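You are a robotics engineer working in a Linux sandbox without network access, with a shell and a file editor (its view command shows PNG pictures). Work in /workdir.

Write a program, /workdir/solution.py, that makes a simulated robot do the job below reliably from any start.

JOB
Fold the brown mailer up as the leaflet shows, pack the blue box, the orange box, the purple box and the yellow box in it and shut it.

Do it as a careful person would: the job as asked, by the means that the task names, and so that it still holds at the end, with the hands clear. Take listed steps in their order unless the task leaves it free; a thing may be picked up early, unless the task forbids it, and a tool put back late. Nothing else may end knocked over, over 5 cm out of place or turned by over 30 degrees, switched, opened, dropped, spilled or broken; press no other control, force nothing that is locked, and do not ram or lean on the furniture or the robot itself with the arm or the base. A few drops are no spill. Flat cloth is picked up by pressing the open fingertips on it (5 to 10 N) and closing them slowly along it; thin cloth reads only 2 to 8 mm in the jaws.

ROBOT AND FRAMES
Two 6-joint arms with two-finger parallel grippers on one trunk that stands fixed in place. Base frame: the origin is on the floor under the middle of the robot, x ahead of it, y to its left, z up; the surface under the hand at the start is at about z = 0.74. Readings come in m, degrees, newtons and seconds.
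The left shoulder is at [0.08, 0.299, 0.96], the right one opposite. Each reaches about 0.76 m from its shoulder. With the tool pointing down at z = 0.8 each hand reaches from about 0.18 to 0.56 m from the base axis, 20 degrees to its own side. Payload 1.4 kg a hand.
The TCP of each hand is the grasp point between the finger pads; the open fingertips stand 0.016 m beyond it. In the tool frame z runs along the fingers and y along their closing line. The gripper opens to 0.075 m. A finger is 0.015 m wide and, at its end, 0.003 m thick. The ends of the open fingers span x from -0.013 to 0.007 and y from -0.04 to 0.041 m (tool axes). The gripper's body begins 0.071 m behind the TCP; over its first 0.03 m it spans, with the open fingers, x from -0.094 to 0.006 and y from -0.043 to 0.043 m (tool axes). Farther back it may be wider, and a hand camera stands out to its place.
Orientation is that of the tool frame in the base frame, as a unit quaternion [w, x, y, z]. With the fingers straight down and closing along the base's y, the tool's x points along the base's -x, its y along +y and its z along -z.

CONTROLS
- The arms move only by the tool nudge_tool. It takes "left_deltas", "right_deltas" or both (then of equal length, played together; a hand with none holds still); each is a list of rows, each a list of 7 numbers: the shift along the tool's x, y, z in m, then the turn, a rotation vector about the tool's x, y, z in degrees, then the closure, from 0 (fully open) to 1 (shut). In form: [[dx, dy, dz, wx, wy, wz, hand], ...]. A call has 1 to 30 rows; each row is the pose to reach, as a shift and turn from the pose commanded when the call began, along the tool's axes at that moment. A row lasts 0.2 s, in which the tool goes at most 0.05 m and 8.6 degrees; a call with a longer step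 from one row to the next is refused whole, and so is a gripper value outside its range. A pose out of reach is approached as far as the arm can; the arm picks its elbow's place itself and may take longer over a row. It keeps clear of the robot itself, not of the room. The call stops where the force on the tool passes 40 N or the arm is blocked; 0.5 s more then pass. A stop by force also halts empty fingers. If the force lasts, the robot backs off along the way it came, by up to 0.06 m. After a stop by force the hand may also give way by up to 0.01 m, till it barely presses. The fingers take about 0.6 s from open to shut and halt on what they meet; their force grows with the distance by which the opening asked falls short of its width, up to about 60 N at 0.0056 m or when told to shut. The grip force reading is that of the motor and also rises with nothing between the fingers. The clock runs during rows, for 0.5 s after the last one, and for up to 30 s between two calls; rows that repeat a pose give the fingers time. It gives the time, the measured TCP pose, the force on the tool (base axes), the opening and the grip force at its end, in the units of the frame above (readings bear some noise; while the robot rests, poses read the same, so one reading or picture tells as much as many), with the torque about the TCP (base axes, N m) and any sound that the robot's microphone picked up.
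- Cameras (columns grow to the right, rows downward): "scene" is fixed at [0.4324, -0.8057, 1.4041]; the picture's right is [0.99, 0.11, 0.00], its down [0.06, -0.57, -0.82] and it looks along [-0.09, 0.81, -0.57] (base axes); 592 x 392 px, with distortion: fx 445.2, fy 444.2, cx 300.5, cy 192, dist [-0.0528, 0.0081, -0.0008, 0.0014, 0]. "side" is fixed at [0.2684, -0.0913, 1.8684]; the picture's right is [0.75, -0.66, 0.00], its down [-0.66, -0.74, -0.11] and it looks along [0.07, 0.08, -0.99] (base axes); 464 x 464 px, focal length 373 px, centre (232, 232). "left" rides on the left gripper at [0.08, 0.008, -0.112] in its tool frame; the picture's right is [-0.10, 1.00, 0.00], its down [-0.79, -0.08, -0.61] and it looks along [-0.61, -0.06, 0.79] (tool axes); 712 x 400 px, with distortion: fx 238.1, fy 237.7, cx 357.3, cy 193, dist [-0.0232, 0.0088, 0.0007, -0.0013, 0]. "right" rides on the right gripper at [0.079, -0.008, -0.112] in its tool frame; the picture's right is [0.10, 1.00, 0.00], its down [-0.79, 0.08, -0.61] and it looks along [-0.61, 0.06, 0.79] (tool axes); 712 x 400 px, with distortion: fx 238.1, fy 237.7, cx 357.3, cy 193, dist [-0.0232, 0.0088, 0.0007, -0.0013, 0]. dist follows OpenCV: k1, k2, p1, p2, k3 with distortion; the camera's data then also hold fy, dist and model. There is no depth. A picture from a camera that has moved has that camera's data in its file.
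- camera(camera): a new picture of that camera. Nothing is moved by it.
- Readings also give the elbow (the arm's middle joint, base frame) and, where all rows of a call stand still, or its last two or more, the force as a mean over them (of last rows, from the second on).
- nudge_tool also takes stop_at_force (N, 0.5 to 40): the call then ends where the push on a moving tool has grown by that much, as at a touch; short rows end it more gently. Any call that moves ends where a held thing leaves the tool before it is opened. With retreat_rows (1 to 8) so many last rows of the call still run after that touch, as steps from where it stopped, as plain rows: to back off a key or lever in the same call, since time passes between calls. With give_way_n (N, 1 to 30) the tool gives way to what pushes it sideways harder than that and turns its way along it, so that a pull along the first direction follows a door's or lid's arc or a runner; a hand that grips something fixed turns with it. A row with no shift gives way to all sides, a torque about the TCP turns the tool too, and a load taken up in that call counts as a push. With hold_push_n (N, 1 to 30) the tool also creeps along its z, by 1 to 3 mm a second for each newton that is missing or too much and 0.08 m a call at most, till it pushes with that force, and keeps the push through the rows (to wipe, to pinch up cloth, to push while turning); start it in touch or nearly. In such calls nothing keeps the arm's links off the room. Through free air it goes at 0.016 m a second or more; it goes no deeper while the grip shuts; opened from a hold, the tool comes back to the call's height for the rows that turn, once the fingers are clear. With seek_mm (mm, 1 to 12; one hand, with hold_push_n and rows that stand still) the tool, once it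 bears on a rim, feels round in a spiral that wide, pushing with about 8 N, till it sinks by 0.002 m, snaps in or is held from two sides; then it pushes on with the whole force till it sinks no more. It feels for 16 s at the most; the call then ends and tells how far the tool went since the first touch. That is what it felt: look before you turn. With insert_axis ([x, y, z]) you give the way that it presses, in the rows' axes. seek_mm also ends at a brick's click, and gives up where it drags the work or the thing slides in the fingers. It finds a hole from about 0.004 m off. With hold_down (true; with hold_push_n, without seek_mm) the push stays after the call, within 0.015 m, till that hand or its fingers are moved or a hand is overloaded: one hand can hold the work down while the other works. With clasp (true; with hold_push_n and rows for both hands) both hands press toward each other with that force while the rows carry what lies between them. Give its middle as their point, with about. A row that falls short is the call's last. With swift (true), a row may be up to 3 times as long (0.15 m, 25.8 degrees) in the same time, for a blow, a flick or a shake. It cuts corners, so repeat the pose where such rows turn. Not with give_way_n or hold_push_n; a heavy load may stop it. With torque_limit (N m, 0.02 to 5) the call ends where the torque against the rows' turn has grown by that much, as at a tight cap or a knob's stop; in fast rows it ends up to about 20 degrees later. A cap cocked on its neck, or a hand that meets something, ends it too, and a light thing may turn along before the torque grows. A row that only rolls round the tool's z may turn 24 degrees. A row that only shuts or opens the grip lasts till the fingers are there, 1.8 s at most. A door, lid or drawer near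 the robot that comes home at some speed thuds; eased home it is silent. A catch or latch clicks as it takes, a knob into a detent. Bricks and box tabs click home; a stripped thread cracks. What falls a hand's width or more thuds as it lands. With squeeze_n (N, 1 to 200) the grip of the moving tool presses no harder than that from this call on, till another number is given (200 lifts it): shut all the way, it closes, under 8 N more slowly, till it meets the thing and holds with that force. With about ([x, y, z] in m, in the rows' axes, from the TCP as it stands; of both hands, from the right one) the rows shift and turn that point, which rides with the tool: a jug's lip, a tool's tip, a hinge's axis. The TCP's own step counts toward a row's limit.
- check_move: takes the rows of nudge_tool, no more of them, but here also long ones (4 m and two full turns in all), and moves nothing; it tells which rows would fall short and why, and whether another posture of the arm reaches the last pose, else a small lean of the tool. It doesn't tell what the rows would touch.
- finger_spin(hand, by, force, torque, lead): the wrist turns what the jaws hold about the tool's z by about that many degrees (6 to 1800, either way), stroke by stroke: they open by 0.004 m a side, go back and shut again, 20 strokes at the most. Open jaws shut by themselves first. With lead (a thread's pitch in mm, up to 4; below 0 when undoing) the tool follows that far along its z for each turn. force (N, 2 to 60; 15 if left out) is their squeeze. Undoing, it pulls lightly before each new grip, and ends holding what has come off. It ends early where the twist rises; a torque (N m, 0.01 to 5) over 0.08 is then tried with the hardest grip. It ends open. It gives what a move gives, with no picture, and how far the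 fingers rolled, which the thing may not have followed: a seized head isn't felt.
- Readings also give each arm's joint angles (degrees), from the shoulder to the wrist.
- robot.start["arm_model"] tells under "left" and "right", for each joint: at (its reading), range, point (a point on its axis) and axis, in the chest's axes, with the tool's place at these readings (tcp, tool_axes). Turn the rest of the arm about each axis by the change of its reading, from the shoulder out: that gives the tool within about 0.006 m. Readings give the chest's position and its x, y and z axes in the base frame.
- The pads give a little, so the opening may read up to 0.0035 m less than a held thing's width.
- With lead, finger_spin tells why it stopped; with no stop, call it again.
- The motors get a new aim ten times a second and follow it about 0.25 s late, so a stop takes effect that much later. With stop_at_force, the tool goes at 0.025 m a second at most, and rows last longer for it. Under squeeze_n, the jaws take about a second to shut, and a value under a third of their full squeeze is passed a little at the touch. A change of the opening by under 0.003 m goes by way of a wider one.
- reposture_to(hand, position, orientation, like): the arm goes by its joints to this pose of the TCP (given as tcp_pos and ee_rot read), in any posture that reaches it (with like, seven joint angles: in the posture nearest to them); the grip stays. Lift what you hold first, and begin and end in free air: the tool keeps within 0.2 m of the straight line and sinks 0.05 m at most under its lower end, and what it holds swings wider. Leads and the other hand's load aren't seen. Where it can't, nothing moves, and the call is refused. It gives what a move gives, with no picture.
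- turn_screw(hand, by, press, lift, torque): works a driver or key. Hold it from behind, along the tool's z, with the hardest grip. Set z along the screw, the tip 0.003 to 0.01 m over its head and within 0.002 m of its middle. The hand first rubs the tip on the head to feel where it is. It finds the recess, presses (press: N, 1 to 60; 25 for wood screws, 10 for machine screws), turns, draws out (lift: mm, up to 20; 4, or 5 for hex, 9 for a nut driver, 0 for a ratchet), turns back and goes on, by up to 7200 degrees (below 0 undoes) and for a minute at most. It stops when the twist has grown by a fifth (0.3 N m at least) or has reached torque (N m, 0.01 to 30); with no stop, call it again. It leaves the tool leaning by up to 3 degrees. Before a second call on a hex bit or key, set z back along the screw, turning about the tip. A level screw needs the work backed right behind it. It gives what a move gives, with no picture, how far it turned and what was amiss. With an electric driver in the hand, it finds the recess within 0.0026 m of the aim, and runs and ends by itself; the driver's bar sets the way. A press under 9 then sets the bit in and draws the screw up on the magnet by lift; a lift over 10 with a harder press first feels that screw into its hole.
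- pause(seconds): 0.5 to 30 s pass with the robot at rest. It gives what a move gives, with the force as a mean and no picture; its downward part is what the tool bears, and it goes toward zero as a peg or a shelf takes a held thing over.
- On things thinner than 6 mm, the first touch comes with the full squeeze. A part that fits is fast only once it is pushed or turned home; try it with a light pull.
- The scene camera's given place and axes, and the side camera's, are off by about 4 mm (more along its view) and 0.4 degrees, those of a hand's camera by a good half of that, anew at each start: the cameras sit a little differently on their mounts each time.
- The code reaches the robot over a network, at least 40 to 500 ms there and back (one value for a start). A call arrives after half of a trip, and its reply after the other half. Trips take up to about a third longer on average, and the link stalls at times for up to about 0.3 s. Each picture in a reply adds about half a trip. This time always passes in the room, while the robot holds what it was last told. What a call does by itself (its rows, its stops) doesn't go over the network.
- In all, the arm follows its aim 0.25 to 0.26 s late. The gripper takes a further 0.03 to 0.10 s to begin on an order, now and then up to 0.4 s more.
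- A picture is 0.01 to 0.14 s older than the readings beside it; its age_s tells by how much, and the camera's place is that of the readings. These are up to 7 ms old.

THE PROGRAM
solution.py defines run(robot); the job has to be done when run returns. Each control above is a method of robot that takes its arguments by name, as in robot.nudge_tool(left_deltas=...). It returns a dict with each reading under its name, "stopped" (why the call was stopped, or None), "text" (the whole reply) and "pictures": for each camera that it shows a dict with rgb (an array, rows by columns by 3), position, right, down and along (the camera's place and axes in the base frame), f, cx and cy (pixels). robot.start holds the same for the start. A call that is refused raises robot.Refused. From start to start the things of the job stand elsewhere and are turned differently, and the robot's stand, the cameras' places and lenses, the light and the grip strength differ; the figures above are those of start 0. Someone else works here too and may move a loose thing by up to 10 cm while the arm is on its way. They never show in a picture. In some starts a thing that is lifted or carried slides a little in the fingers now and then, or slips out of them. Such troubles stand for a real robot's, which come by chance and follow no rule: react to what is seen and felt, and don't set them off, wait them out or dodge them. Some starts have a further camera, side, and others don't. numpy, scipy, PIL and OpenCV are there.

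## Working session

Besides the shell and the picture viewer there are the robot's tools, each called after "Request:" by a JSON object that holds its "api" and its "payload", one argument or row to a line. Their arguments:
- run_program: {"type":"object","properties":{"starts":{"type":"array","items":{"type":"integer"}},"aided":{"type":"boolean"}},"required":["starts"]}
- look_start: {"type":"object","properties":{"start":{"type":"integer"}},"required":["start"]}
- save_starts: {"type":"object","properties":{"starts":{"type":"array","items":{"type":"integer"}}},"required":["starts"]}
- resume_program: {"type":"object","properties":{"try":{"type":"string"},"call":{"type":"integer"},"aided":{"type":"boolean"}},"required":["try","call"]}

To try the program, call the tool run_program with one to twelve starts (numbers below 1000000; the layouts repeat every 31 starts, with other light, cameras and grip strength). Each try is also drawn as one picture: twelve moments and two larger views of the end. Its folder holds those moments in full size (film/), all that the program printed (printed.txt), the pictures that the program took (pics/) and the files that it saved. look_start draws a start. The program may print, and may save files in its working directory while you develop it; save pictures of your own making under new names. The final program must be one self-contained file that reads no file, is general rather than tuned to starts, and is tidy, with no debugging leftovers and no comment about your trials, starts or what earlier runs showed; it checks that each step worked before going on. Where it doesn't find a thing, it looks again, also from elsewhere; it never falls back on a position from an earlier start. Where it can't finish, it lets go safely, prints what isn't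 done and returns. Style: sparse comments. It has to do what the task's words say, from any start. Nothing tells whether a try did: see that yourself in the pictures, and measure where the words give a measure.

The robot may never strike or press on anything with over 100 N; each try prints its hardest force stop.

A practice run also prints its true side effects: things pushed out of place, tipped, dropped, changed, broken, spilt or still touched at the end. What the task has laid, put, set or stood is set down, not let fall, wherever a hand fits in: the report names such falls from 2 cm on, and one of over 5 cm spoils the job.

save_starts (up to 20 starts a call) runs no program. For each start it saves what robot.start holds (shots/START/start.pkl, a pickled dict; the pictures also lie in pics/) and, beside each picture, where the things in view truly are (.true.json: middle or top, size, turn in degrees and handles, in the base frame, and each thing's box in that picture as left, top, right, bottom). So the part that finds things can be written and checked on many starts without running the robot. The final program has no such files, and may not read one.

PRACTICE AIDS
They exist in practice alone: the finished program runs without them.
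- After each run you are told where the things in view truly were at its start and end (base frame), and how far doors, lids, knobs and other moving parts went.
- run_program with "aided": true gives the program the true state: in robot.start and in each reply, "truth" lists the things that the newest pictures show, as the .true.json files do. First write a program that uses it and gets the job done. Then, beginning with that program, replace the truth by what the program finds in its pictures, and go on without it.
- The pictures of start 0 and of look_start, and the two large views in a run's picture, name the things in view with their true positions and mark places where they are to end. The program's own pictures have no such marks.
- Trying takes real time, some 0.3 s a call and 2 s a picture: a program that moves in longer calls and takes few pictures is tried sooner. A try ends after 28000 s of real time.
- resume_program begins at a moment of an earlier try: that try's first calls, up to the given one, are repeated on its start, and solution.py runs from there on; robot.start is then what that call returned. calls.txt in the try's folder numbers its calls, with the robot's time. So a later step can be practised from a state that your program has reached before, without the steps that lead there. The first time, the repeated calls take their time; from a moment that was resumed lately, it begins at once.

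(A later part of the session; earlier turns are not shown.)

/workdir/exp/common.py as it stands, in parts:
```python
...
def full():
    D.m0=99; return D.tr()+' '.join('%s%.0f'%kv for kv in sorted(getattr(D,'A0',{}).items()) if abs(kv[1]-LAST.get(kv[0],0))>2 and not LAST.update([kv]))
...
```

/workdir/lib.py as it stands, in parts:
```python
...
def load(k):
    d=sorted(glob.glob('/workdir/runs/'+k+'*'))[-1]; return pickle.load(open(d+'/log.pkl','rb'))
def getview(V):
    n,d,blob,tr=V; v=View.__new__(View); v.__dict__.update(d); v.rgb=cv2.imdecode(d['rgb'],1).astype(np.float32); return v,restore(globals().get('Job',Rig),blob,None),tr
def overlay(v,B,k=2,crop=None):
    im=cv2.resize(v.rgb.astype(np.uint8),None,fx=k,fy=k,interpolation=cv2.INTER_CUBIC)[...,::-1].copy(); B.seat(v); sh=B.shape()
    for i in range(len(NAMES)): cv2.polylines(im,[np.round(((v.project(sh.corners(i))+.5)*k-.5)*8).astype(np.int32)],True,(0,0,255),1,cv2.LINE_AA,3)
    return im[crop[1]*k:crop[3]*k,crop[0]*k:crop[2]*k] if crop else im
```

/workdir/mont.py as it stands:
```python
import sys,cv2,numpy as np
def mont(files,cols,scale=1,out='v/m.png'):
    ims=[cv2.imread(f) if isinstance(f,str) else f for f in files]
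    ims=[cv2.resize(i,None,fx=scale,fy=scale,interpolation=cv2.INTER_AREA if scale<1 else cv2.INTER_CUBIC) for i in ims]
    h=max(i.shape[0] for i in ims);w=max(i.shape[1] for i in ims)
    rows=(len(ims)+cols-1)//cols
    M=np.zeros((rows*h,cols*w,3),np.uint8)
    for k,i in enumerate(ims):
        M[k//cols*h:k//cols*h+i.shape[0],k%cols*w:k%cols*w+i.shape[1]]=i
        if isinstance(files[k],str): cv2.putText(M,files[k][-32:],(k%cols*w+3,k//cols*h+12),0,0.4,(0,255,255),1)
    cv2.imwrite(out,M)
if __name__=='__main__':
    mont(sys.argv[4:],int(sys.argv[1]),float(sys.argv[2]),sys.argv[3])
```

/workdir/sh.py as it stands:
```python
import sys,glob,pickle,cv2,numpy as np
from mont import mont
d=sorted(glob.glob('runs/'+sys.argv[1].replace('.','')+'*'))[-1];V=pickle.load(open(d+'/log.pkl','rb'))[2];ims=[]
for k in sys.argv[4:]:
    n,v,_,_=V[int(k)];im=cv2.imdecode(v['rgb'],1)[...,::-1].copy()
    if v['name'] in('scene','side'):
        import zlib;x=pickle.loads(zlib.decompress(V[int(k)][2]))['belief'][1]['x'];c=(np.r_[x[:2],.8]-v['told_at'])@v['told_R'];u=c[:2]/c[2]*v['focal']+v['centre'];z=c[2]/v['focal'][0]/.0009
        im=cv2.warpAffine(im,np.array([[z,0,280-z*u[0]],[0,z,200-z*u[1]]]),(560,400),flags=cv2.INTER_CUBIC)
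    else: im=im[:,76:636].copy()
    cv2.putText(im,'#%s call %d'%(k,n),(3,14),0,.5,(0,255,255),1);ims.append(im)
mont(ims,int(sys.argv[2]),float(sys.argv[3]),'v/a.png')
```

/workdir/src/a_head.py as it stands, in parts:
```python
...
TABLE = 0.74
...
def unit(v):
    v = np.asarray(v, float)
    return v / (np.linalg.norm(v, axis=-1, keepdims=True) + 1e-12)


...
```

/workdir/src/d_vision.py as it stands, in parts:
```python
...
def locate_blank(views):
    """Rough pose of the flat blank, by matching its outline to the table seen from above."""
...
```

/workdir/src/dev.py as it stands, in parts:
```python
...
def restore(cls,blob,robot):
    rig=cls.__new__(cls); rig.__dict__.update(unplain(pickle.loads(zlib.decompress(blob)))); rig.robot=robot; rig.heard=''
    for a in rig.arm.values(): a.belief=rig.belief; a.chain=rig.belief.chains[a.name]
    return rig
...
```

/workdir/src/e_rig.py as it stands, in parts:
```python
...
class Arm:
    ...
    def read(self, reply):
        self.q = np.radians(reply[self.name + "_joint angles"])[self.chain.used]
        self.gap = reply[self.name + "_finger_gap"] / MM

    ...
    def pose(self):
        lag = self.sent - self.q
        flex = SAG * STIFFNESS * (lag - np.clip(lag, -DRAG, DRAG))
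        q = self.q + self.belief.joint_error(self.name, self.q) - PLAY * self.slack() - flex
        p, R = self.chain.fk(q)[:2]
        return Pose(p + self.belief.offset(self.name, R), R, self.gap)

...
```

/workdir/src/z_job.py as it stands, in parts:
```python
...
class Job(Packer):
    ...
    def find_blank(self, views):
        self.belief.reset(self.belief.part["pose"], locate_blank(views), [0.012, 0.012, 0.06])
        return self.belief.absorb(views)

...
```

```bash
cd /workdir && ./an
```

```text
start86 drag×1 carry×2 | [-384 243 16 ]3 [396 237 16 ]-1 [-287 -195 19 ]0 [ 544 -201 13 ]0
      253 stopped in row 13 (right hand): the force on the tool passed
start87 drag×1 carry×2 | [-394 243 16 ]0 [36 24 16]-1 [-31 -22 19]0 [ 53 -19 13]0
start88 drag×2 carry×2 | [-374 214 16 ]1 [386 247 16 ]0 [-316 -216 19 ]1 [ 534 -211 13 ]0
start89 drag×3 carry×2 | [-42 18 16]0 [40 22 16]0 [-38 -23 19]1 [ 52 -20 13]0
start90 drag×6 let_go×1 carry×3 | [-385 263 16 ]2 [416 227 16 ]0 [-347 -166 19 ]0 [ 554 -21 13 ]0 107 let_go stopped in row 5 (left hand): the force on the tool passed its limit a
      105 stopped in row 5 (left hand): the force on the tool passed i
start91 drag×1 carry×2 | [-414 233 16 ]1 [39 26 16]-1 [-30 -17 19]0 [ 52 -20 13]-1
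start92 drag×9 let_go×6 carry×2 | [-359 258 16 ]1 [351 272 16 ]1 [-304 -171 19 ]0 [ 537 -201 13 ]1 105 let_go stopped in row 10 (right hand): the arm was blocked (hand on something 118 let_go stopped in row 10 (right hand): the force on the tool passed its limit 133 let_go stopped in row 9 (right hand): the arm was blocked (hand on something 146 let_go stopped in row 9 (right hand): the force on the tool passed its limit 161 let_go stopped in row 4 (right hand): the force on the tool passed its limit 176 let_go stopped in row 10 (right hand): the force on the tool passed its limit
      103 stopped in row 10 (right hand): the arm was blocked (hand on
      116 stopped in row 10 (right hand): the force on the tool passed
      131 stopped in row 9 (right hand): the arm was blocked (hand on 
      144 stopped in row 9 (right hand): the force on the tool passed 
      159 stopped in row 4 (right hand): the force on the tool passed 
      174 stopped in row 10 (right hand): the force on the tool passed
start93 drag×2 carry×2 fold_front×2 | [-375 264 16 ]1 [386 237 16 ]0 [-307 -195 19 ]0 [ 524 -221 13 ]0
start94 drag×2 carry×2 | [-439 245 16 ]1 [37 23 16]-2 [-33 -20 19]-1 [ 54 -18 13]0
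start95 drag×1 carry×2 | [-364 234 16 ]1 [39 26 16]-1 [-31 -22 19]0 [ 56 -21 13]0
      253 stopped in row 13 (right hand): the force on the tool passed
start96 search×1 drag×2 carry×2 | [-384 243 16 ]1 [406 247 16 ]0 [-327 -176 19 ]-1 [ 514 -201 13 ]0
start97 drag×1 carry×3 | [-375 264 16 ]1 [39 29 16]-1 [-30 -19 19]0 [ 54 -18 13]0
```

```bash
cd /workdir && ./fl 105_start92 96 200 200 | grep -v pic | cut -c1-210 | awk '/stopped/{print p2; print p1; print; print ""} {p2=p1;p1=$0}'; grep drag runs/105_start92/dev.txt;  ./fl 105_start90 100 106 220
```

```text
101 L(161 -64 -2.0)e(-1 0 -2)F(3 -6 4)g0 R(-175 79 3.1)e(-15 17 2)F(-10 10 16)g0 
102 L(159 -16 -1.7)e(-16 -7 -2)F(-1 -6 5)g0 R(-176 79 2.5)e(-4 73 1)F(-7 18 24)g0 M(-9 20 2 y6) 
103 L(168 43 -0.3)e(2 -8 0)F(-1 0 1)g0 R(-178 95 5.7)e(-11 141 4)F(0 1 0)g0 M(-5 52 2 y17)  stops so far: 1 stopped in row 10 (right hand): the arm was blocked (hand on something outside); the command

114 L(179 -78 11.8)e(1 2 0)F(0 0 2)g0 R(-176 79 14.0)e(1 2 0)F(0 -1 1)g0 M(-3 -3 2 y0)  stops so far: 1
115 L(179 -80 -1.3)e(1 0 -1)F(-1 1 7)g0 R(-176 79 4.2)e(1 1 3)F(0 1 10)g0  stops so far: 1
116 L(168 -70 -0.0)e(6 -6 0)F(0 1 0)g0 R(-179 79 3.4)e(-17 17 2)F(-1 0 0)g0 M(-5 -2 2 y0)  stops so far: 2, the hardest at 40 N stopped in row 10 (right hand): the force on the tool passed its limit a

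129 L(160 -63 -1.2)e(-2 1 -1)F(2 -4 3)g0 R(-175 80 2.9)e(-14 18 1)F(-9 13 18)g0 M(-7 0 2 y0)  stops so far: 2, the hardest at 40 N
130 L(154 -40 -1.0)e(-16 -8 -1)F(-1 -5 2)g0 R(-176 80 2.1)e(-1 69 0)F(-3 19 27)g0 M(-13 10 2 y3) ro0 stops so far: 2, the hardest at 40 N
131 L(161 -5 -0.3)e(-5 -9 0)F(0 1 0)g0 R(-177 95 4.2)e(2 133 3)F(0 -1 -1)g0 M(-10 28 2 y10)  stops so far: 3, the hardest at 40 N stopped in row 9 (right hand): the arm was blocked (hand on something 

142 L(180 -79 13.3)e(2 1 1)F(-1 0 2)g0 R(-177 79 14.3)e(1 2 1)F(-1 -1 2)g0 M(-4 -2 2 y0) tilt1  stops so far: 3, the hardest at 40 N
143 L(180 -79 -1.2)e(2 1 -1)F(-1 1 7)g0 R(-177 79 3.6)e(0 1 2)F(-1 2 13)g0  stops so far: 3, the hardest at 40 N
144 L(164 -65 0.3)e(2 -1 0)F(1 0 1)g0 R(-178 78 3.4)e(-16 16 2)F(0 0 0)g0  stops so far: 4, the hardest at 40 N stopped in row 9 (right hand): the force on the tool passed its limit at 40 N (the readi

157 L(162 -65 -1.0)e(0 -1 -1)F(5 -3 6)g0 R(-134 124 3.5)e(-19 10 2)F(-10 9 15)g0 M(-8 1 3 y0) tilt1  stops so far: 4, the hardest at 40 N
158 L(152 -42 -0.8)e(-21 -13 -1)F(-1 -6 4)g0 R(-133 125 2.6)e(10 57 1)F(-1 19 30)g0 M(-16 12 3 y1) tilt1 rfe4 ro0 stops so far: 4, the hardest at 40 N
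159 L(154 -36 0.4)e(-16 -47 0)F(2 1 0)g0 R(-131 134 4.5)e(30 115 3)F(0 -1 0)g0 M(-13 17 2 y4) tilt1 lbe0 stops so far: 5, the hardest at 40 N stopped in row 4 (right hand): the force on the tool passe

172 L(159 -60 -0.7)e(-3 4 -1)F(6 -2 6)g0 R(-171 76 2.6)e(-9 14 1)F(-5 10 12)g0 M(-5 0 3 y0) tilt1  stops so far: 5, the hardest at 40 N
173 L(156 -45 -0.7)e(-16 -5 -1)F(-3 -4 2)g0 R(-171 77 1.7)e(2 66 0)F(-1 18 25)g0 M(-8 8 3 y2) tilt1  stops so far: 5, the hardest at 40 N
174 L(162 -23 0.2)e(-11 -11 0)F(0 0 0)g0 R(-169 88 3.2)e(5 126 2)F(-1 -3 0)g0 M(-5 21 3 y6) tilt1  stops so far: 6, the hardest at 40 N stopped in row 10 (right hand): the force on the tool passed its

103 drag M(-3 54 17) 
116 drag M(-3 0 0) rfe3
131 drag M(-8 29 10) 
144 drag M(-1 -1 0) 
159 drag M(-10 18 4) 
174 drag M(-2 22 6) 
195 drag M(-25 -42 57) 
212 drag M(10 24 63) 
229 drag M(6 -1 22) 
100 L(177 -78 0.3)e(-1 2 0)F(1 0 8)g0 R(-139 126 -0.8)e(-1 1 -1)F(0 -1 6)g0 
101 L(161 -62 0.1)e(-1 2 0)F(8 -3 7)g0 R(-113 110 -0.4)e(3 -6 0)F(-7 0 4)g0 M(2 -1 2 y1) 
102 L(162 -64 0.3)e(-14 8 0)F(-4 3 6)g0 R(-109 96 -0.8)e(5 8 -1)F(0 10 6)g0 M(4 -10 2 y3) 
103 L(175 -73 1.0)e(-13 7 1)F(-6 2 5)g0 R(-117 41 -0.7)e(-4 -19 -1)F(0 5 4)g0 M(10 -45 2 y12) 
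104 L(187 -82 0.8)e(-12 5 1)F(-6 3 5)g0 R(-109 17 -1.0)e(1 -14 -1)F(1 8 5)g0 M(21 -62 2 y15) 
105 L(223 -94 1.2)e(13 -1 1)F(1 0 -1)g0 R(-101 4 0.5)e(6 2 0)F(-1 0 -1)g0 M(35 -71 2 y17)  stops so far: 1, the hardest at 40 N stopped in row 5 (left hand): the force on the tool passed its limit at 40 N (the readings a
```

```bash
cd /workdir && for s in 86 95; do ./fl 105_start$s 249 255 330; done; grep -A8 -- '-- fold_front' runs/105_start93/full.txt | cut -c1-150
```

```text
249 R(67 7 7.0)e(1 -1 1)F(0 2 20)g0 
250 L(-61 -119 24.0)e(1 -3 -1)F(1 0 2)g46 
251 L(-62 -33 35.2)e(0 -1 -2)F(0 -10 3)g46 M(3 1 1 y-1) F128
252 L(-62 -22 36.0)e(0 7 0)F(0 1 3)g11 F136 lfe-4 rfe-4
253 L(-56 -18 36.6)e(6 -1 19)F(0 1 4)g12 F145 lfe-26 rfe-26 stops so far: 1, the hardest at 40 N stopped in row 13 (right hand): the force on the tool passed its limit at 40 N (the readings are from after the stop); the commanded pose is now the measured one
254 L(-60 -10 20.0)e(2 7 2)F(-2 -10 29)g13 R(67 6 6.3)e(1 -2 0)F(0 1 24)g0 M(3 3 1 y-1) F162 lfe-79 rfe-79 stops so far: 1, the hardest at 40 N
249 R(66 7 5.1)e(0 -1 -1)F(-1 1 19)g0 
250 L(-63 -121 23.1)e(-1 -4 -2)F(0 -1 3)g46 
251 L(-61 -33 36.1)e(1 -1 -1)F(-2 -9 2)g46 F126
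252 L(-59 -20 37.5)e(3 9 2)F(1 0 2)g11 F136 lfe-3 rfe-3
253 L(-52 -17 34.9)e(10 -1 17)F(0 -1 4)g12 F147 lfe-32 rfe-32 stops so far: 1, the hardest at 40 N stopped in row 13 (right hand): the force on the tool passed its limit at 40 N (the readings are from after the stop); the commanded pose is now the measured one
254 L(-51 -22 40.4)e(11 -6 23)F(-1 0 4)g10 R(59 15 11.7)e(-7 7 6)F(0 0 0)g0 F139 lfe-16 rfe-16 stops so far: 1, the hardest at 40 N stopped in row 3 (left hand): the held thing left the tool; the commanded pose is now the measured one
255 L(-55 -17 22.1)e(7 -1 4)F(-1 -8 28)g16 R(65 9 4.8)e(-1 1 -1)F(-2 1 20)g0 F156 lfe-58 rfe-58 stops so far: 1, the hardest at 40 N
-- fold_front
264 R(63 6 15.6)e(-3 -2 2)F(0 1 1)g0 M(2 6 1 y0) 
265 R(64 5 4.9)e(-2 -3 -1)F(1 -1 11)g0 
266 R(64 4 4.8)e(-2 -4 -1)F(-1 3 16)g0 
267 L(-62 -118 22.7)e(0 -1 -2)F(1 -1 3)g46 
268 L(-62 -31 36.2)e(0 1 -1)F(0 -5 0)g46 F130
269 L(-60 -26 35.8)e(2 3 0)F(0 0 3)g11 M(2 8 1 y-1) F135 lfe-2 rfe-2
270 L(-66 -37 28.2)e(-4 -21 10)F(-2 -7 31)g14 F128 lfe0 rfe0
272 L(-61 -71 90.3)e(1 -1 -2)F(-1 1 -2)g45 F77
--
-- fold_front
283 R(63 6 15.6)e(-3 -2 2)F(0 1 1)g0 
284 R(61 4 6.0)e(-5 -4 0)F(-1 2 10)g0 
285 R(62 5 6.2)e(-4 -3 0)F(-1 1 16)g0 
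286 L(-60 -85 35.4)e(2 -2 0)F(0 1 1)g46 
287 L(-61 -36 31.8)e(1 -3 -4)F(-1 -9 2)g46 F128
288 L(-60 -26 34.7)e(2 3 0)F(-2 1 2)g12 F135 lfe-3 rfe-3
289 L(-59 -16 21.6)e(3 0 4)F(0 -7 24)g14 F161 lfe-78 rfe-78
291 L(-63 -72 85.0)e(-1 -1 -1)F(-1 0 -2)g45 F96 lfe-45 rfe-45
```

```bash
cd /workdir && cat lib.py | head -40; cat > t30.py <<'EOF'
from lib import *
import sys
for run in sys.argv[1:]:
    log,marks,views=pickle.load(open(f'runs/{run}/log.pkl','rb'))
    r=restore(Job,marks['end'][1],None); print(run)
    L=open(f'runs/{run}/full.txt').read().split('\n')
    for i,l in enumerate(L):
        if l.startswith('-- drag'):
            n=int(L[i+2].split()[0]); e=[e for e in log if e[0]==n][0]; r.belief.x=e[5]; o='%d M%s'%(n,np.round(r.belief['pose']*[1000,1000,57.3]))
            for s,a in r.arm.items():
                a.read(e[3]); a.sent=e[4][s][0]; P=a.pose(); z=P.R[:,2]
                o+=' | %s lean %.0f bear %.0f Fz%.0f'%(np.round((P.p-TABLE*Z)*1000),np.degrees(np.arccos(-z[2])),np.degrees(np.arctan2(P.R[1,0],P.R[0,0])),e[3][a.name+'_contact_force'][2])
            print(o)
EOF
python3 t30.py 105_start92 105_start90 099_start61 099_start59
```

```text
import pickle,glob,zlib,time,sys
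for _f in sorted(glob.glob('/workdir/src/?_*.py')): exec(compile(open(_f).read(),_f,'exec'))
exec(open('/workdir/src/dev.py').read())
def load(k):
    d=sorted(glob.glob('/workdir/runs/'+k+'*'))[-1]; return pickle.load(open(d+'/log.pkl','rb'))
def getview(V):
    n,d,blob,tr=V; v=View.__new__(View); v.__dict__.update(d); v.rgb=cv2.imdecode(d['rgb'],1).astype(np.float32); return v,restore(globals().get('Job',Rig),blob,None),tr
def overlay(v,B,k=2,crop=None):
    im=cv2.resize(v.rgb.astype(np.uint8),None,fx=k,fy=k,interpolation=cv2.INTER_CUBIC)[...,::-1].copy(); B.seat(v); sh=B.shape()
    for i in range(len(NAMES)): cv2.polylines(im,[np.round(((v.project(sh.corners(i))+.5)*k-.5)*8).astype(np.int32)],True,(0,0,255),1,cv2.LINE_AA,3)
    return im[crop[1]*k:crop[3]*k,crop[0]*k:crop[2]*k] if crop else im
105_start92
100 M[449.  78.  94.] | [513. 262.  -2.] lean 0 bear 90 Fz6 | [ 382. -104.    3.] lean 32 bear -140 Fz9
115 M[391.  70. 111.] | [402. 266.  -1.] lean 0 bear 90 Fz7 | [ 379. -122.    4.] lean 32 bear -139 Fz10
128 M[391.  68. 110.] | [402. 264.  -1.] lean 0 bear 90 Fz6 | [ 378. -125.    3.] lean 32 bear -139 Fz12
143 M[370.  57. 118.] | [356. 253.  -1.] lean 0 bear 90 Fz7 | [ 384. -137.    4.] lean 32 bear -140 Fz13
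156 M[377.  52. 120.] | [357. 247.  -1.] lean 14 bear 90 Fz8 | [ 338. -129.    4.] lean 32 bear -140 Fz13
171 M[373.  34. 123.] | [341. 227.  -1.] lean 0 bear 90 Fz7 | [ 401. -157.    3.] lean 32 bear -139 Fz9
186 M[360.  30. 128.] | [311. 219.  -1.] lean 0 bear 90 Fz7 | [ 245. -205.   -0.] lean 0 bear -90 Fz8
203 M[ 407.   36. -175.] | [578. 133.   2.] lean 32 bear 140 Fz6 | [279. -99.  -0.] lean 1 bear -90 Fz9
220 M[ 398.   11. -112.] | [566.  89.   1.] lean 32 bear 140 Fz7 | [ 462. -164.   -1.] lean 0 bear 179 Fz5
105_start90
100 M[380. -59. 149.] | [269. 100.   0.] lean 14 bear 89 Fz8 | [ 434. -239.   -1.] lean 0 bear 179 Fz6
117 M[ 293. -169.  -60.] | [333.  12.  -0.] lean 0 bear -180 Fz8 | [ 469. -231.   -0.] lean 1 bear 180 Fz7
134 M[413.  10. 158.] | [280. 151.  -0.] lean 14 bear 90 Fz6 | [ 491. -157.   -1.] lean 0 bear 180 Fz7
151 M[ 392.   47. -180.] | [570. 126.   1.] lean 32 bear 140 Fz6 | [254. -79.   1.] lean 0 bear -90 Fz8
168 M[ 427.   37. -142.] | [517. 211.  -5.] lean 0 bear -180 Fz6 | [ 393. -145.   -1.] lean 0 bear 180 Fz6
185 M[ 342.    7. -113.] | [337. 203.  -1.] lean 0 bear 89 Fz6 | [ 404. -168.   -0.] lean 0 bear 180 Fz7
099_start61
87 M[449.  79.  94.] | [514. 264.  -2.] lean 0 bear 90 Fz6 | [336. -66.   5.] lean 32 bear -140 Fz14
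103 M[408. -22. 169.] | [600.  21.   2.] lean 32 bear 140 Fz6 | [ 248. -117.    1.] lean 0 bear -90 Fz7
119 M[ 473.   15. -142.] | [660.   1.   3.] lean 42 bear 149 Fz6 | [ 441. -169.   -2.] lean 0 bear 180 Fz6
135 M[ 378.   17. -113.] | [549.  93.   3.] lean 32 bear 139 Fz6 | [ 437. -158.   -2.] lean 0 bear 180 Fz5
099_start59
87 M[381. -58. 149.] | [268.  99.   1.] lean 14 bear 90 Fz8 | [ 434. -237.   -2.] lean 0 bear 179 Fz7
103 M[389.  52. 172.] | [575. 105.   1.] lean 32 bear 140 Fz6 | [234. -53.   2.] lean 14 bear -90 Fz8
119 M[ 410.   24. -146.] | [595.  -4.   0.] lean 31 bear 140 Fz5 | [ 365. -157.   -0.] lean 0 bear 180 Fz7
135 M[ 335.   10. -113.] | [504.  86.   3.] lean 32 bear 139 Fz8 | [ 394. -163.   -1.] lean 0 bear 180 Fz4
```

```bash
cd /workdir && ./fl 105_start90 104 135 130 | cut -c1-130; grep -n 'pic#' runs/105_start90/full.txt | sed -n 18,40p | tr '\n' ' '; grep drag runs/105_start90/dev.txt
```

```text
104 L(187 -82 0.8)e(-12 5 1)F(-6 3 5)g0 R(-109 17 -1.0)e(1 -14 -1)F(1 8 5)g0 M(21 -62 2 y15) 
105 L(223 -94 1.2)e(13 -1 1)F(1 0 -1)g0 R(-101 4 0.5)e(6 2 0)F(-1 0 -1)g0 M(35 -71 2 y17)  stops so far: 1, the hardest at 40 N st
116 L(-135 123 17.2)e(3 -2 5)F(1 0 1)g0 R(141 122 15.4)e(3 -3 3)F(0 0 2)g2 M(-11 90 10 y-122) tilt4 L-2 lbe1 lw4 rfe2 ro2 stops so
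117 L(-137 125 -0.3)e(1 0 0)F(1 1 8)g0 R(141 121 -0.2)e(3 -4 0)F(-1 1 7)g2 M(-12 90 2 y-122) L0 lbe4 stops so far: 1, the hardest 
118 L(-135 121 0.2)e(-19 5 0)F(-14 2 5)g0 R(129 119 0.6)e(13 3 1)F(9 5 4)g2 M(-23 89 2 y-122) lbe6 stops so far: 1, the hardest at
119 L(-143 144 -0.8)e(-17 -11 -1)F(-10 -7 5)g0 R(120 136 0.6)e(16 6 1)F(6 -6 4)g2 M(-32 108 2 y-123)  stops so far: 1, the hardest
120 L(-151 178 -1.0)e(-16 -14 -1)F(-7 -7 5)g0 R(106 151 0.4)e(15 7 0)F(6 -5 3)g0 M(-45 131 2 y-127) lbe0 lw1 stops so far: 1, the 
121 L(-141 253 -2.0)e(3 24 -2)F(-4 -4 4)g0 R(80 160 -1.0)e(3 3 -1)F(4 -6 4)g0 M(-73 172 2 y-139)  stops so far: 1, the hardest at 
122 L(-149 277 -2.8)e(2 13 -3)F(-3 -5 4)g0 R(66 165 -1.4)e(5 -5 -1)F(2 -9 5)g0 M(-86 190 2 y-143)  stops so far: 1, the hardest at
123 L(-163 286 -3.1)e(-8 -4 -3)F(-1 -3 2)g0 R(59 171 -0.6)e(11 -8 -1)F(3 -8 5)g0 M(-93 194 2 y-142)  stops so far: 1, the hardest 
124 L(-166 288 -2.8)e(-9 -10 -3)F(-2 -6 4)g0 R(56 175 -0.5)e(12 -8 -1)F(1 -8 3)g0 M(-96 194 2 y-141)  stops so far: 1, the hardest
125 L(-168 292 -3.1)e(-11 -6 -3)F(-3 -7 4)g0 R(56 175 -0.7)e(13 -8 -1)F(1 -8 6)g0  stops so far: 1, the hardest at 40 N
126 L(-178 295 41.7)e(0 -2 -5)F(-1 -1 -2)g0 R(67 166 44.8)e(1 -4 -5)F(1 1 -1)g0 M(-94 192 2 y-142)  stops so far: 1, the hardest a
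133 L(178 -80 12.0)e(0 0 0)F(0 -1 3)g0 R(-137 123 14.1)e(1 -2 2)F(2 2 2)g0 M(0 2 2 y0)  stops so far: 1, the hardest at 40 N
134 L(177 -80 -0.3)e(-1 0 0)F(2 0 6)g0 R(-136 125 -1.3)e(2 0 -1)F(-2 -2 7)g0  stops so far: 1, the hardest at 40 N
135 L(162 -63 -0.3)e(0 1 0)F(5 -4 5)g0 R(-105 108 -0.5)e(11 -8 -1)F(-7 -2 3)g0 M(5 -2 2 y0) rfe0 stops so far: 1, the hardest at 4
27:   pic#17 right  31:   pic#18 right  44:   pic#19 right  57:   pic#20 left  70:   pic#21 left  81:   pic#22 left  82:   pic#23 right  83:   pic#24 scene  84:   pic#25 side  177:   pic#50 left  178:   pic#51 right  180:   pic#52 left  181:   pic#53 right  207:   pic#54 left  208:   pic#55 right  210:   pic#56 left  211:   pic#57 right  224:   pic#58 left  225:   pic#59 right  227:   pic#60 left  228:   pic#61 right  240:   pic#62 left  241:   pic#63 right  105 drag M(38 -72 17) 
126 drag M(-97 191 -142) 
143 drag M(37 -26 22) rt5
160 drag M(-31 9 38) 
177 drag M(87 -31 29) 
194 drag M(-2 13 25) 
```

```bash
cd /workdir && cat > t31.py <<'EOF'
from lib import *
from mont import mont
log,marks,views=load('105_start90')
V=[getview(v) for v in views[22:26]]; print([v[0] for v in views[22:26]])
for v in views[21:27]: print([(t['centre'],t['yaw']) for t in v[3] if t['name']=='brown mailer'])
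r=V[-1][1]; vs=[v[0] for v in V]
p=locate_blank(vs); print(p*[1000,1000,57.3]); print(r.find_blank(vs), r.belief['pose']*[1000,1000,57.3])
mont([overlay(v,r.belief,1) for v in vs],2,1,'v/a.png')
EOF
python3 t31.py
```

```text
[95, 96, 97, 98]
[([0.378, -0.059, 0.741], 149.0)]
[([0.378, -0.059, 0.741], 149.0)]
[([0.378, -0.059, 0.741], 149.0)]
[([0.378, -0.059, 0.741], 149.0)]
[([0.378, -0.059, 0.741], 149.0)]
[([0.256, -0.117, 0.824], -164.0)]
[384. -58. 148.]
0.9697297297297297 [380.4 -58.8 149. ]
```

View /workdir/v/a.png

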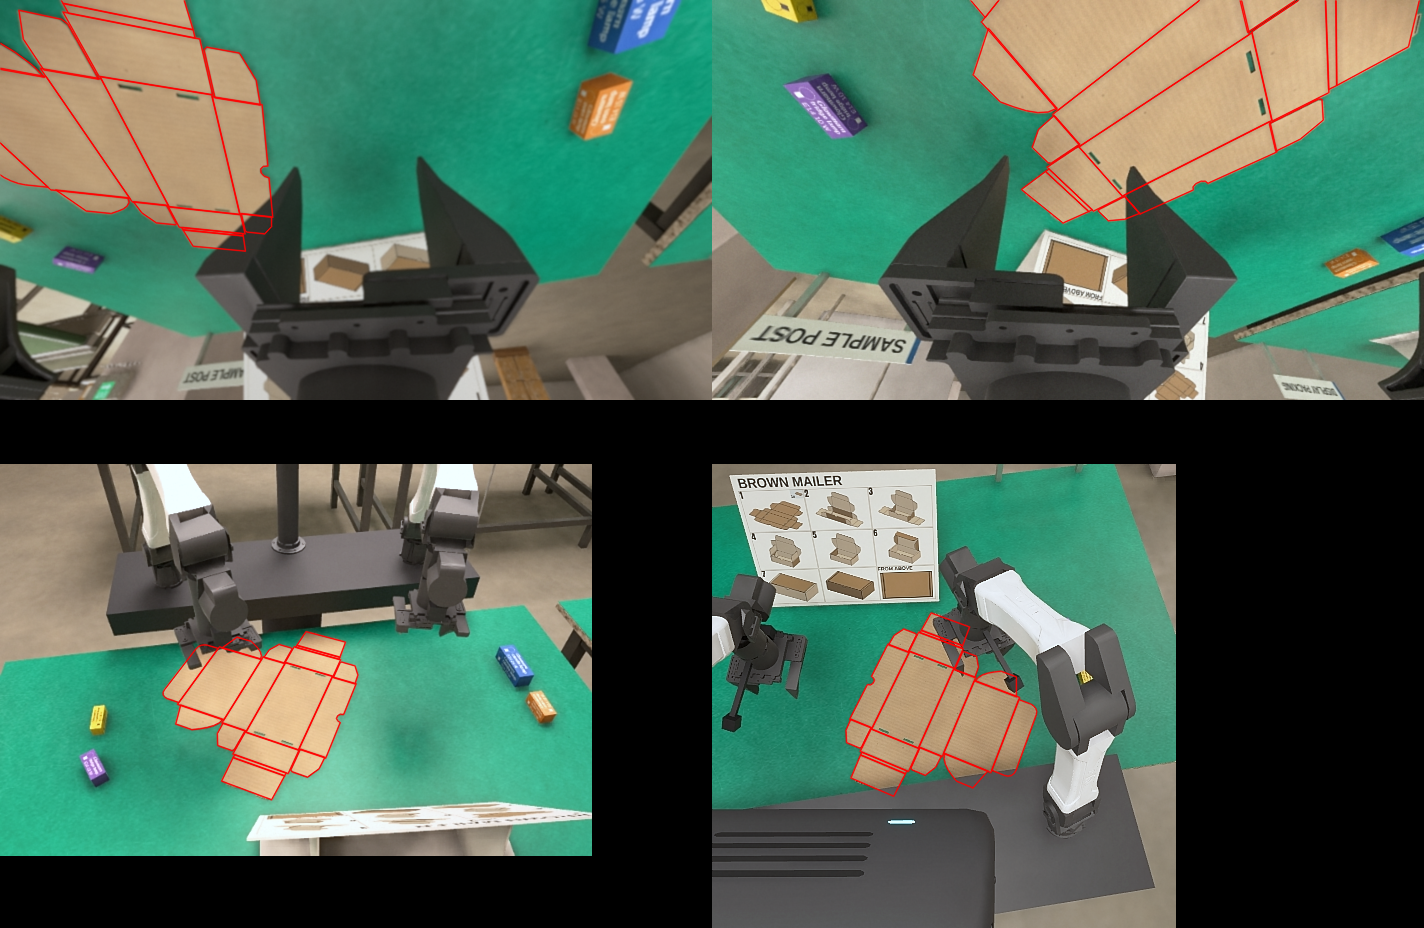

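```bash
cd /workdir && python3 sh.py 105_start90 2 .8 26 27 28 29; python3 - <<'EOF'
from lib import *
log,marks,views=load('105_start90')
for e in log:
    if 104<=e[0]<=112 and e[1]!='camera': print(e[0],e[1],e[3]['left_tcp_pos'],e[3]['left_finger_gap'],e[3]['right_tcp_pos'],e[3]['right_finger_gap'],e[3]['stopped'])
EOF
grep '^10[6-9]\|^11[0-5]' runs/105_start90/dev.txt | cut -c1-170
```

```text
104 nudge_tool [0.2617, 0.1144, 0.7577] 0.0 [0.4609, -0.1271, 0.756] 0.0 None
105 nudge_tool [0.2381, 0.143, 0.758] 0.0 [0.4601, -0.1112, 0.7568] 0.0 stopped in row 5 (left hand): the force on the tool passed its limit at 40 N (the readings are from after the stop); the commanded pose is now the measured one
106 nudge_tool [0.2423, 0.3609, 0.8509] 0.012 [0.4626, -0.2704, 0.8494] 0.0 None
107 nudge_tool [0.2496, 0.5453, 0.8459] 0.012 [0.4618, -0.4012, 0.8549] 0.0 None
108 nudge_tool [0.3701, 0.195, 0.9105] 0.075 [0.3736, -0.1978, 0.9029] 0.0018 None
109 reposture_to [0.3643, 0.1992, 0.9073] 0.075 [0.3715, -0.1982, 0.9029] 0.0018 None
110 reposture_to [0.3643, 0.1992, 0.9073] 0.075 [0.3694, -0.1979, 0.9031] 0.0018 None
111 pause [0.3644, 0.1992, 0.9073] 0.075 [0.3684, -0.1987, 0.9033] 0.002 None
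106 L(333 -287 94.5)e(-7 1 -5)F(0 1 0)g12 R(-183 139 91.6)e(-3 2 -8)F(-2 -3 -1)g0 M(-48 67 70 y19) tilt10 L-6 lbe-2 lw-3 stops so far: 1, the hardest at 40 N
107 L(425 -450 89.3)e(-13 1 -11)F(1 4 0)g12 R(-249 251 97.3)e(-1 1 -2)F(5 1 -2)g0 M(-116 180 72 y20) tilt11  stops so far: 1, the hardest at 40 N
107 let_go stopped in row 5 (left hand): the force on the tool passed its limit a
108 L(133 -213 154.5)e(-9 4 4)F(3 0 0)g75 R(-71 121 146.7)e(-7 -5 -3)F(-3 -4 -1)g2 M(69 110 83 y46) tilt26 L-4 lbe-11 lw-9 stops so far: 1, the hardest at 40 N
```

View /workdir/v/a.png

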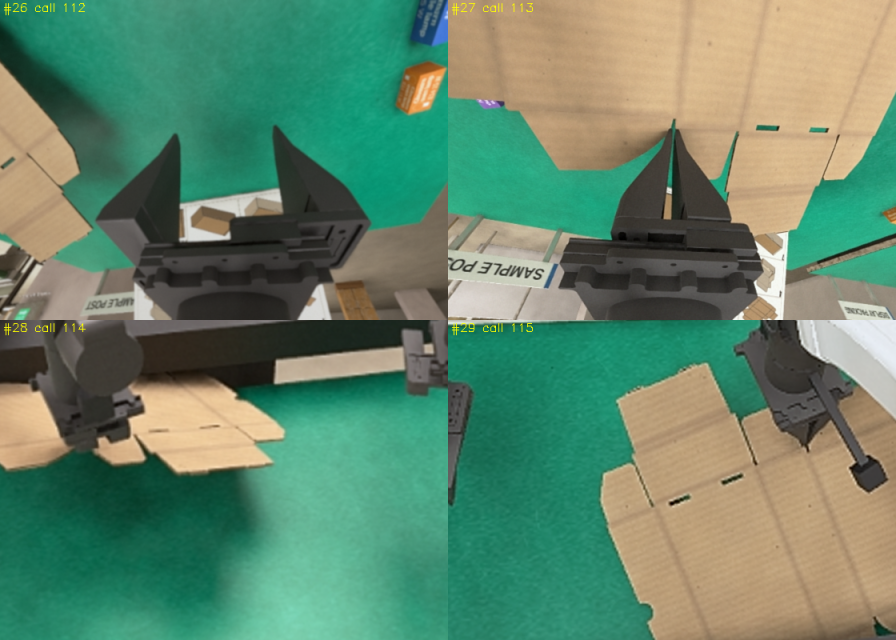

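```bash
cd /workdir && cat slides.py; grep -l square_blank t*.py exp/*.py; ls shots | wc -l
```

```text
from lib import *
for d in sorted(sum((glob.glob('runs/'+p+'*') for p in sys.argv[1:]),[])):
    L=pickle.load(open(d+'/log.pkl','rb'))[0]; last={};o=[];c=0
    for n,name,kw,r,*_ in L:
        for h in HANDS:
            if h+'_tcp_pos' not in r: continue
            if r[h+'_finger_force']<12: last.pop(h,0); continue
            R=Rotation.from_quat(np.roll(r[h+'_ee_rot'],-1)).as_matrix()
            for t in r.get('truth',[]):
                p=(vec(t['centre'])-r[h+'_tcp_pos'])@R*1000 if t['name'].endswith(' box') else 99*X
                if np.linalg.norm(p)<45:
                    c+=h not in last
                    if h in last and (np.linalg.norm(p-last[h])>3.5 or t['tilt']>6): o.append('%d %s %s t%d'%(n,t['name'][0],p-last[h],t['tilt']))
                    last[h]=p
    print(d[5:],c,*o)
t8.py
exp/j1.py
exp/j3.py
31
```

```bash
cd /workdir && cat t8.py; cat > t32.py <<'EOF'
# leaned fingers in drags: forward share of motion, worst lag, worst force
from lib import *
for d in sorted(sum((glob.glob('runs/'+p+'*') for p in sys.argv[1:]),[])):
    try: log,marks,views=pickle.load(open(d+'/log.pkl','rb'))
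    except Exception: continue
    r=restore(Job,marks['end'][1],None); E={e[0]:e for e in log}
    L=open(d+'/full.txt').read().split('\n')
    for i,l in enumerate(L):
        if l.startswith('-- drag'):
            ns=[]
            for m in L[i+2:i+11]:
                if not m[:1].isdigit(): break
                ns.append(int(m.split()[0]))
            for s,a in r.arm.items():
                P=[];G=[];F=[]
                for n in ns:
                    e=E[n]; r.belief.x=e[5]; a.read(e[3]); a.sent=e[4][s][0]; P.append(a.pose()); F.append(e[3][a.name+'_contact_force'][2])
                    a.q=a.sent=e[4][s][1]; G.append(a.pose().p)
                z=P[0].R[:,2]; lean=np.degrees(np.arccos(-z[2]))
                if lean>10 and len(G)>2:
                    f=unit(z*[1,1,0]); print(d[5:],'lean %.0f fwd entry %.1f way %.1f..%.1f lag %.0f Fz %.0f'%(lean,unit(G[1]-G[0])@f,unit(G[2]-G[1])@f,unit(G[min(6,len(G)-1)]-G[min(6,len(G)-1)-1])@f,max(np.linalg.norm(p.p-g) for p,g in zip(P,G))*1000,max(F)))
EOF
python3 t32.py 096 098 099 101 102 105 | sort -k8 -n | awk '{k=$8+0; if (k>-0.3 || $10>30) print}' 
```

```text
from dry import *
import dry,time
from t5 import truth
for n in map(int,sys.argv[1:]):
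    T=truth(n); M=T['brown mailer']; print('layout',n,end=' '); t0=time.time()
    D=dry.D=Fake(n); r=D.rig=Job(D); r.belief.x[:3]=(*M['centre'][:2],np.radians(M['yaw']))
    r.leaflet=vec([[{4:.59,28:.63,30:.67}.get(n,.7),0,0]])
    r.views=lambda *a:[]; r.spot=lambda *a:[]; r.holds=lambda *a:True; r.find_blank=r.follow_blank=lambda *a:1
    L=[]
    def cage(*a): L.append(a); return Job.cage(r,*a)
    def drag(w):
        sh,tw,_=L[-1]; print('(%.0f %.0f %.0f)'%(*sh[:2]*1000,tw),end=' ')
        m=r.belief.shape().place(0,MIDDLE); Job.drag(r,w); r.belief.x[2]+=np.radians(tw); r.belief.x[:2]+=(m+sh-r.belief.shape().place(0,MIDDLE))[:2]
    r.drag=drag; r.cage=cage
    try: r.square_blank()
    except Failed as e: print(e)
    print('%.0fs'%(time.time()-t0))
099_start38 lean 32 fwd entry 0.2 way 0.1..0.1 lag 21 Fz 8
098_start21 lean 33 fwd entry 0.2 way 0.2..0.2 lag 23 Fz 8
101_start69 lean 32 fwd entry 0.3 way 0.2..0.2 lag 22 Fz 6
099_start27 lean 32 fwd entry 0.2 way 0.3..0.3 lag 34 Fz 7
099_start61 lean 32 fwd entry 0.8 way 0.3..1.0 lag 84 Fz 22
105_start89 lean 32 fwd entry 0.2 way 0.3..0.3 lag 29 Fz 8
098_start11 lean 32 fwd entry 0.1 way 0.4..0.4 lag 26 Fz 7
098_start11 lean 32 fwd entry 0.1 way 0.4..0.4 lag 27 Fz 8
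098_start11 lean 32 fwd entry 0.1 way 0.4..0.4 lag 29 Fz 8
099_start27 lean 32 fwd entry 0.3 way 0.4..0.4 lag 13 Fz 11
099_start27 lean 32 fwd entry 0.3 way 0.4..0.4 lag 25 Fz 9
099_start51 lean 32 fwd entry 0.4 way 0.4..0.4 lag 18 Fz 8
102_start82 lean 32 fwd entry 0.4 way 0.4..0.4 lag 21 Fz 8
105_start89 lean 32 fwd entry 0.3 way 0.4..0.4 lag 10 Fz 8
105_start89 lean 32 fwd entry 0.3 way 0.4..0.4 lag 15 Fz 8
105_start90 lean 14 fwd entry -0.2 way 0.4..0.4 lag 16 Fz 8
098_start11 lean 32 fwd entry 0.1 way 0.5..0.5 lag 31 Fz 6
099_start42 lean 32 fwd entry 0.1 way 0.5..0.4 lag 28 Fz 10
099_start45 lean 32 fwd entry 0.5 way 0.5..0.5 lag 12 Fz 7
099_start59 lean 14 fwd entry -0.2 way 0.5..0.4 lag 31 Fz 8
101_start73 lean 32 fwd entry 0.1 way 0.5..0.5 lag 24 Fz 7
101_start76 lean 32 fwd entry 0.5 way 0.5..0.5 lag 11 Fz 7
105_start92 lean 32 fwd entry 1.0 way 0.7..0.9 lag 141 Fz 24
105_start92 lean 32 fwd entry 0.5 way 0.8..0.9 lag 118 Fz 30
105_start92 lean 32 fwd entry 0.9 way 0.8..0.9 lag 133 Fz 27
105_start92 lean 32 fwd entry 0.8 way 0.9..1.0 lag 127 Fz 25
105_start90 lean 14 fwd entry -0.4 way 1.0..1.0 lag 17 Fz 21
105_start92 lean 14 fwd entry 0.2 way 1.0..0.8 lag 50 Fz 8
```

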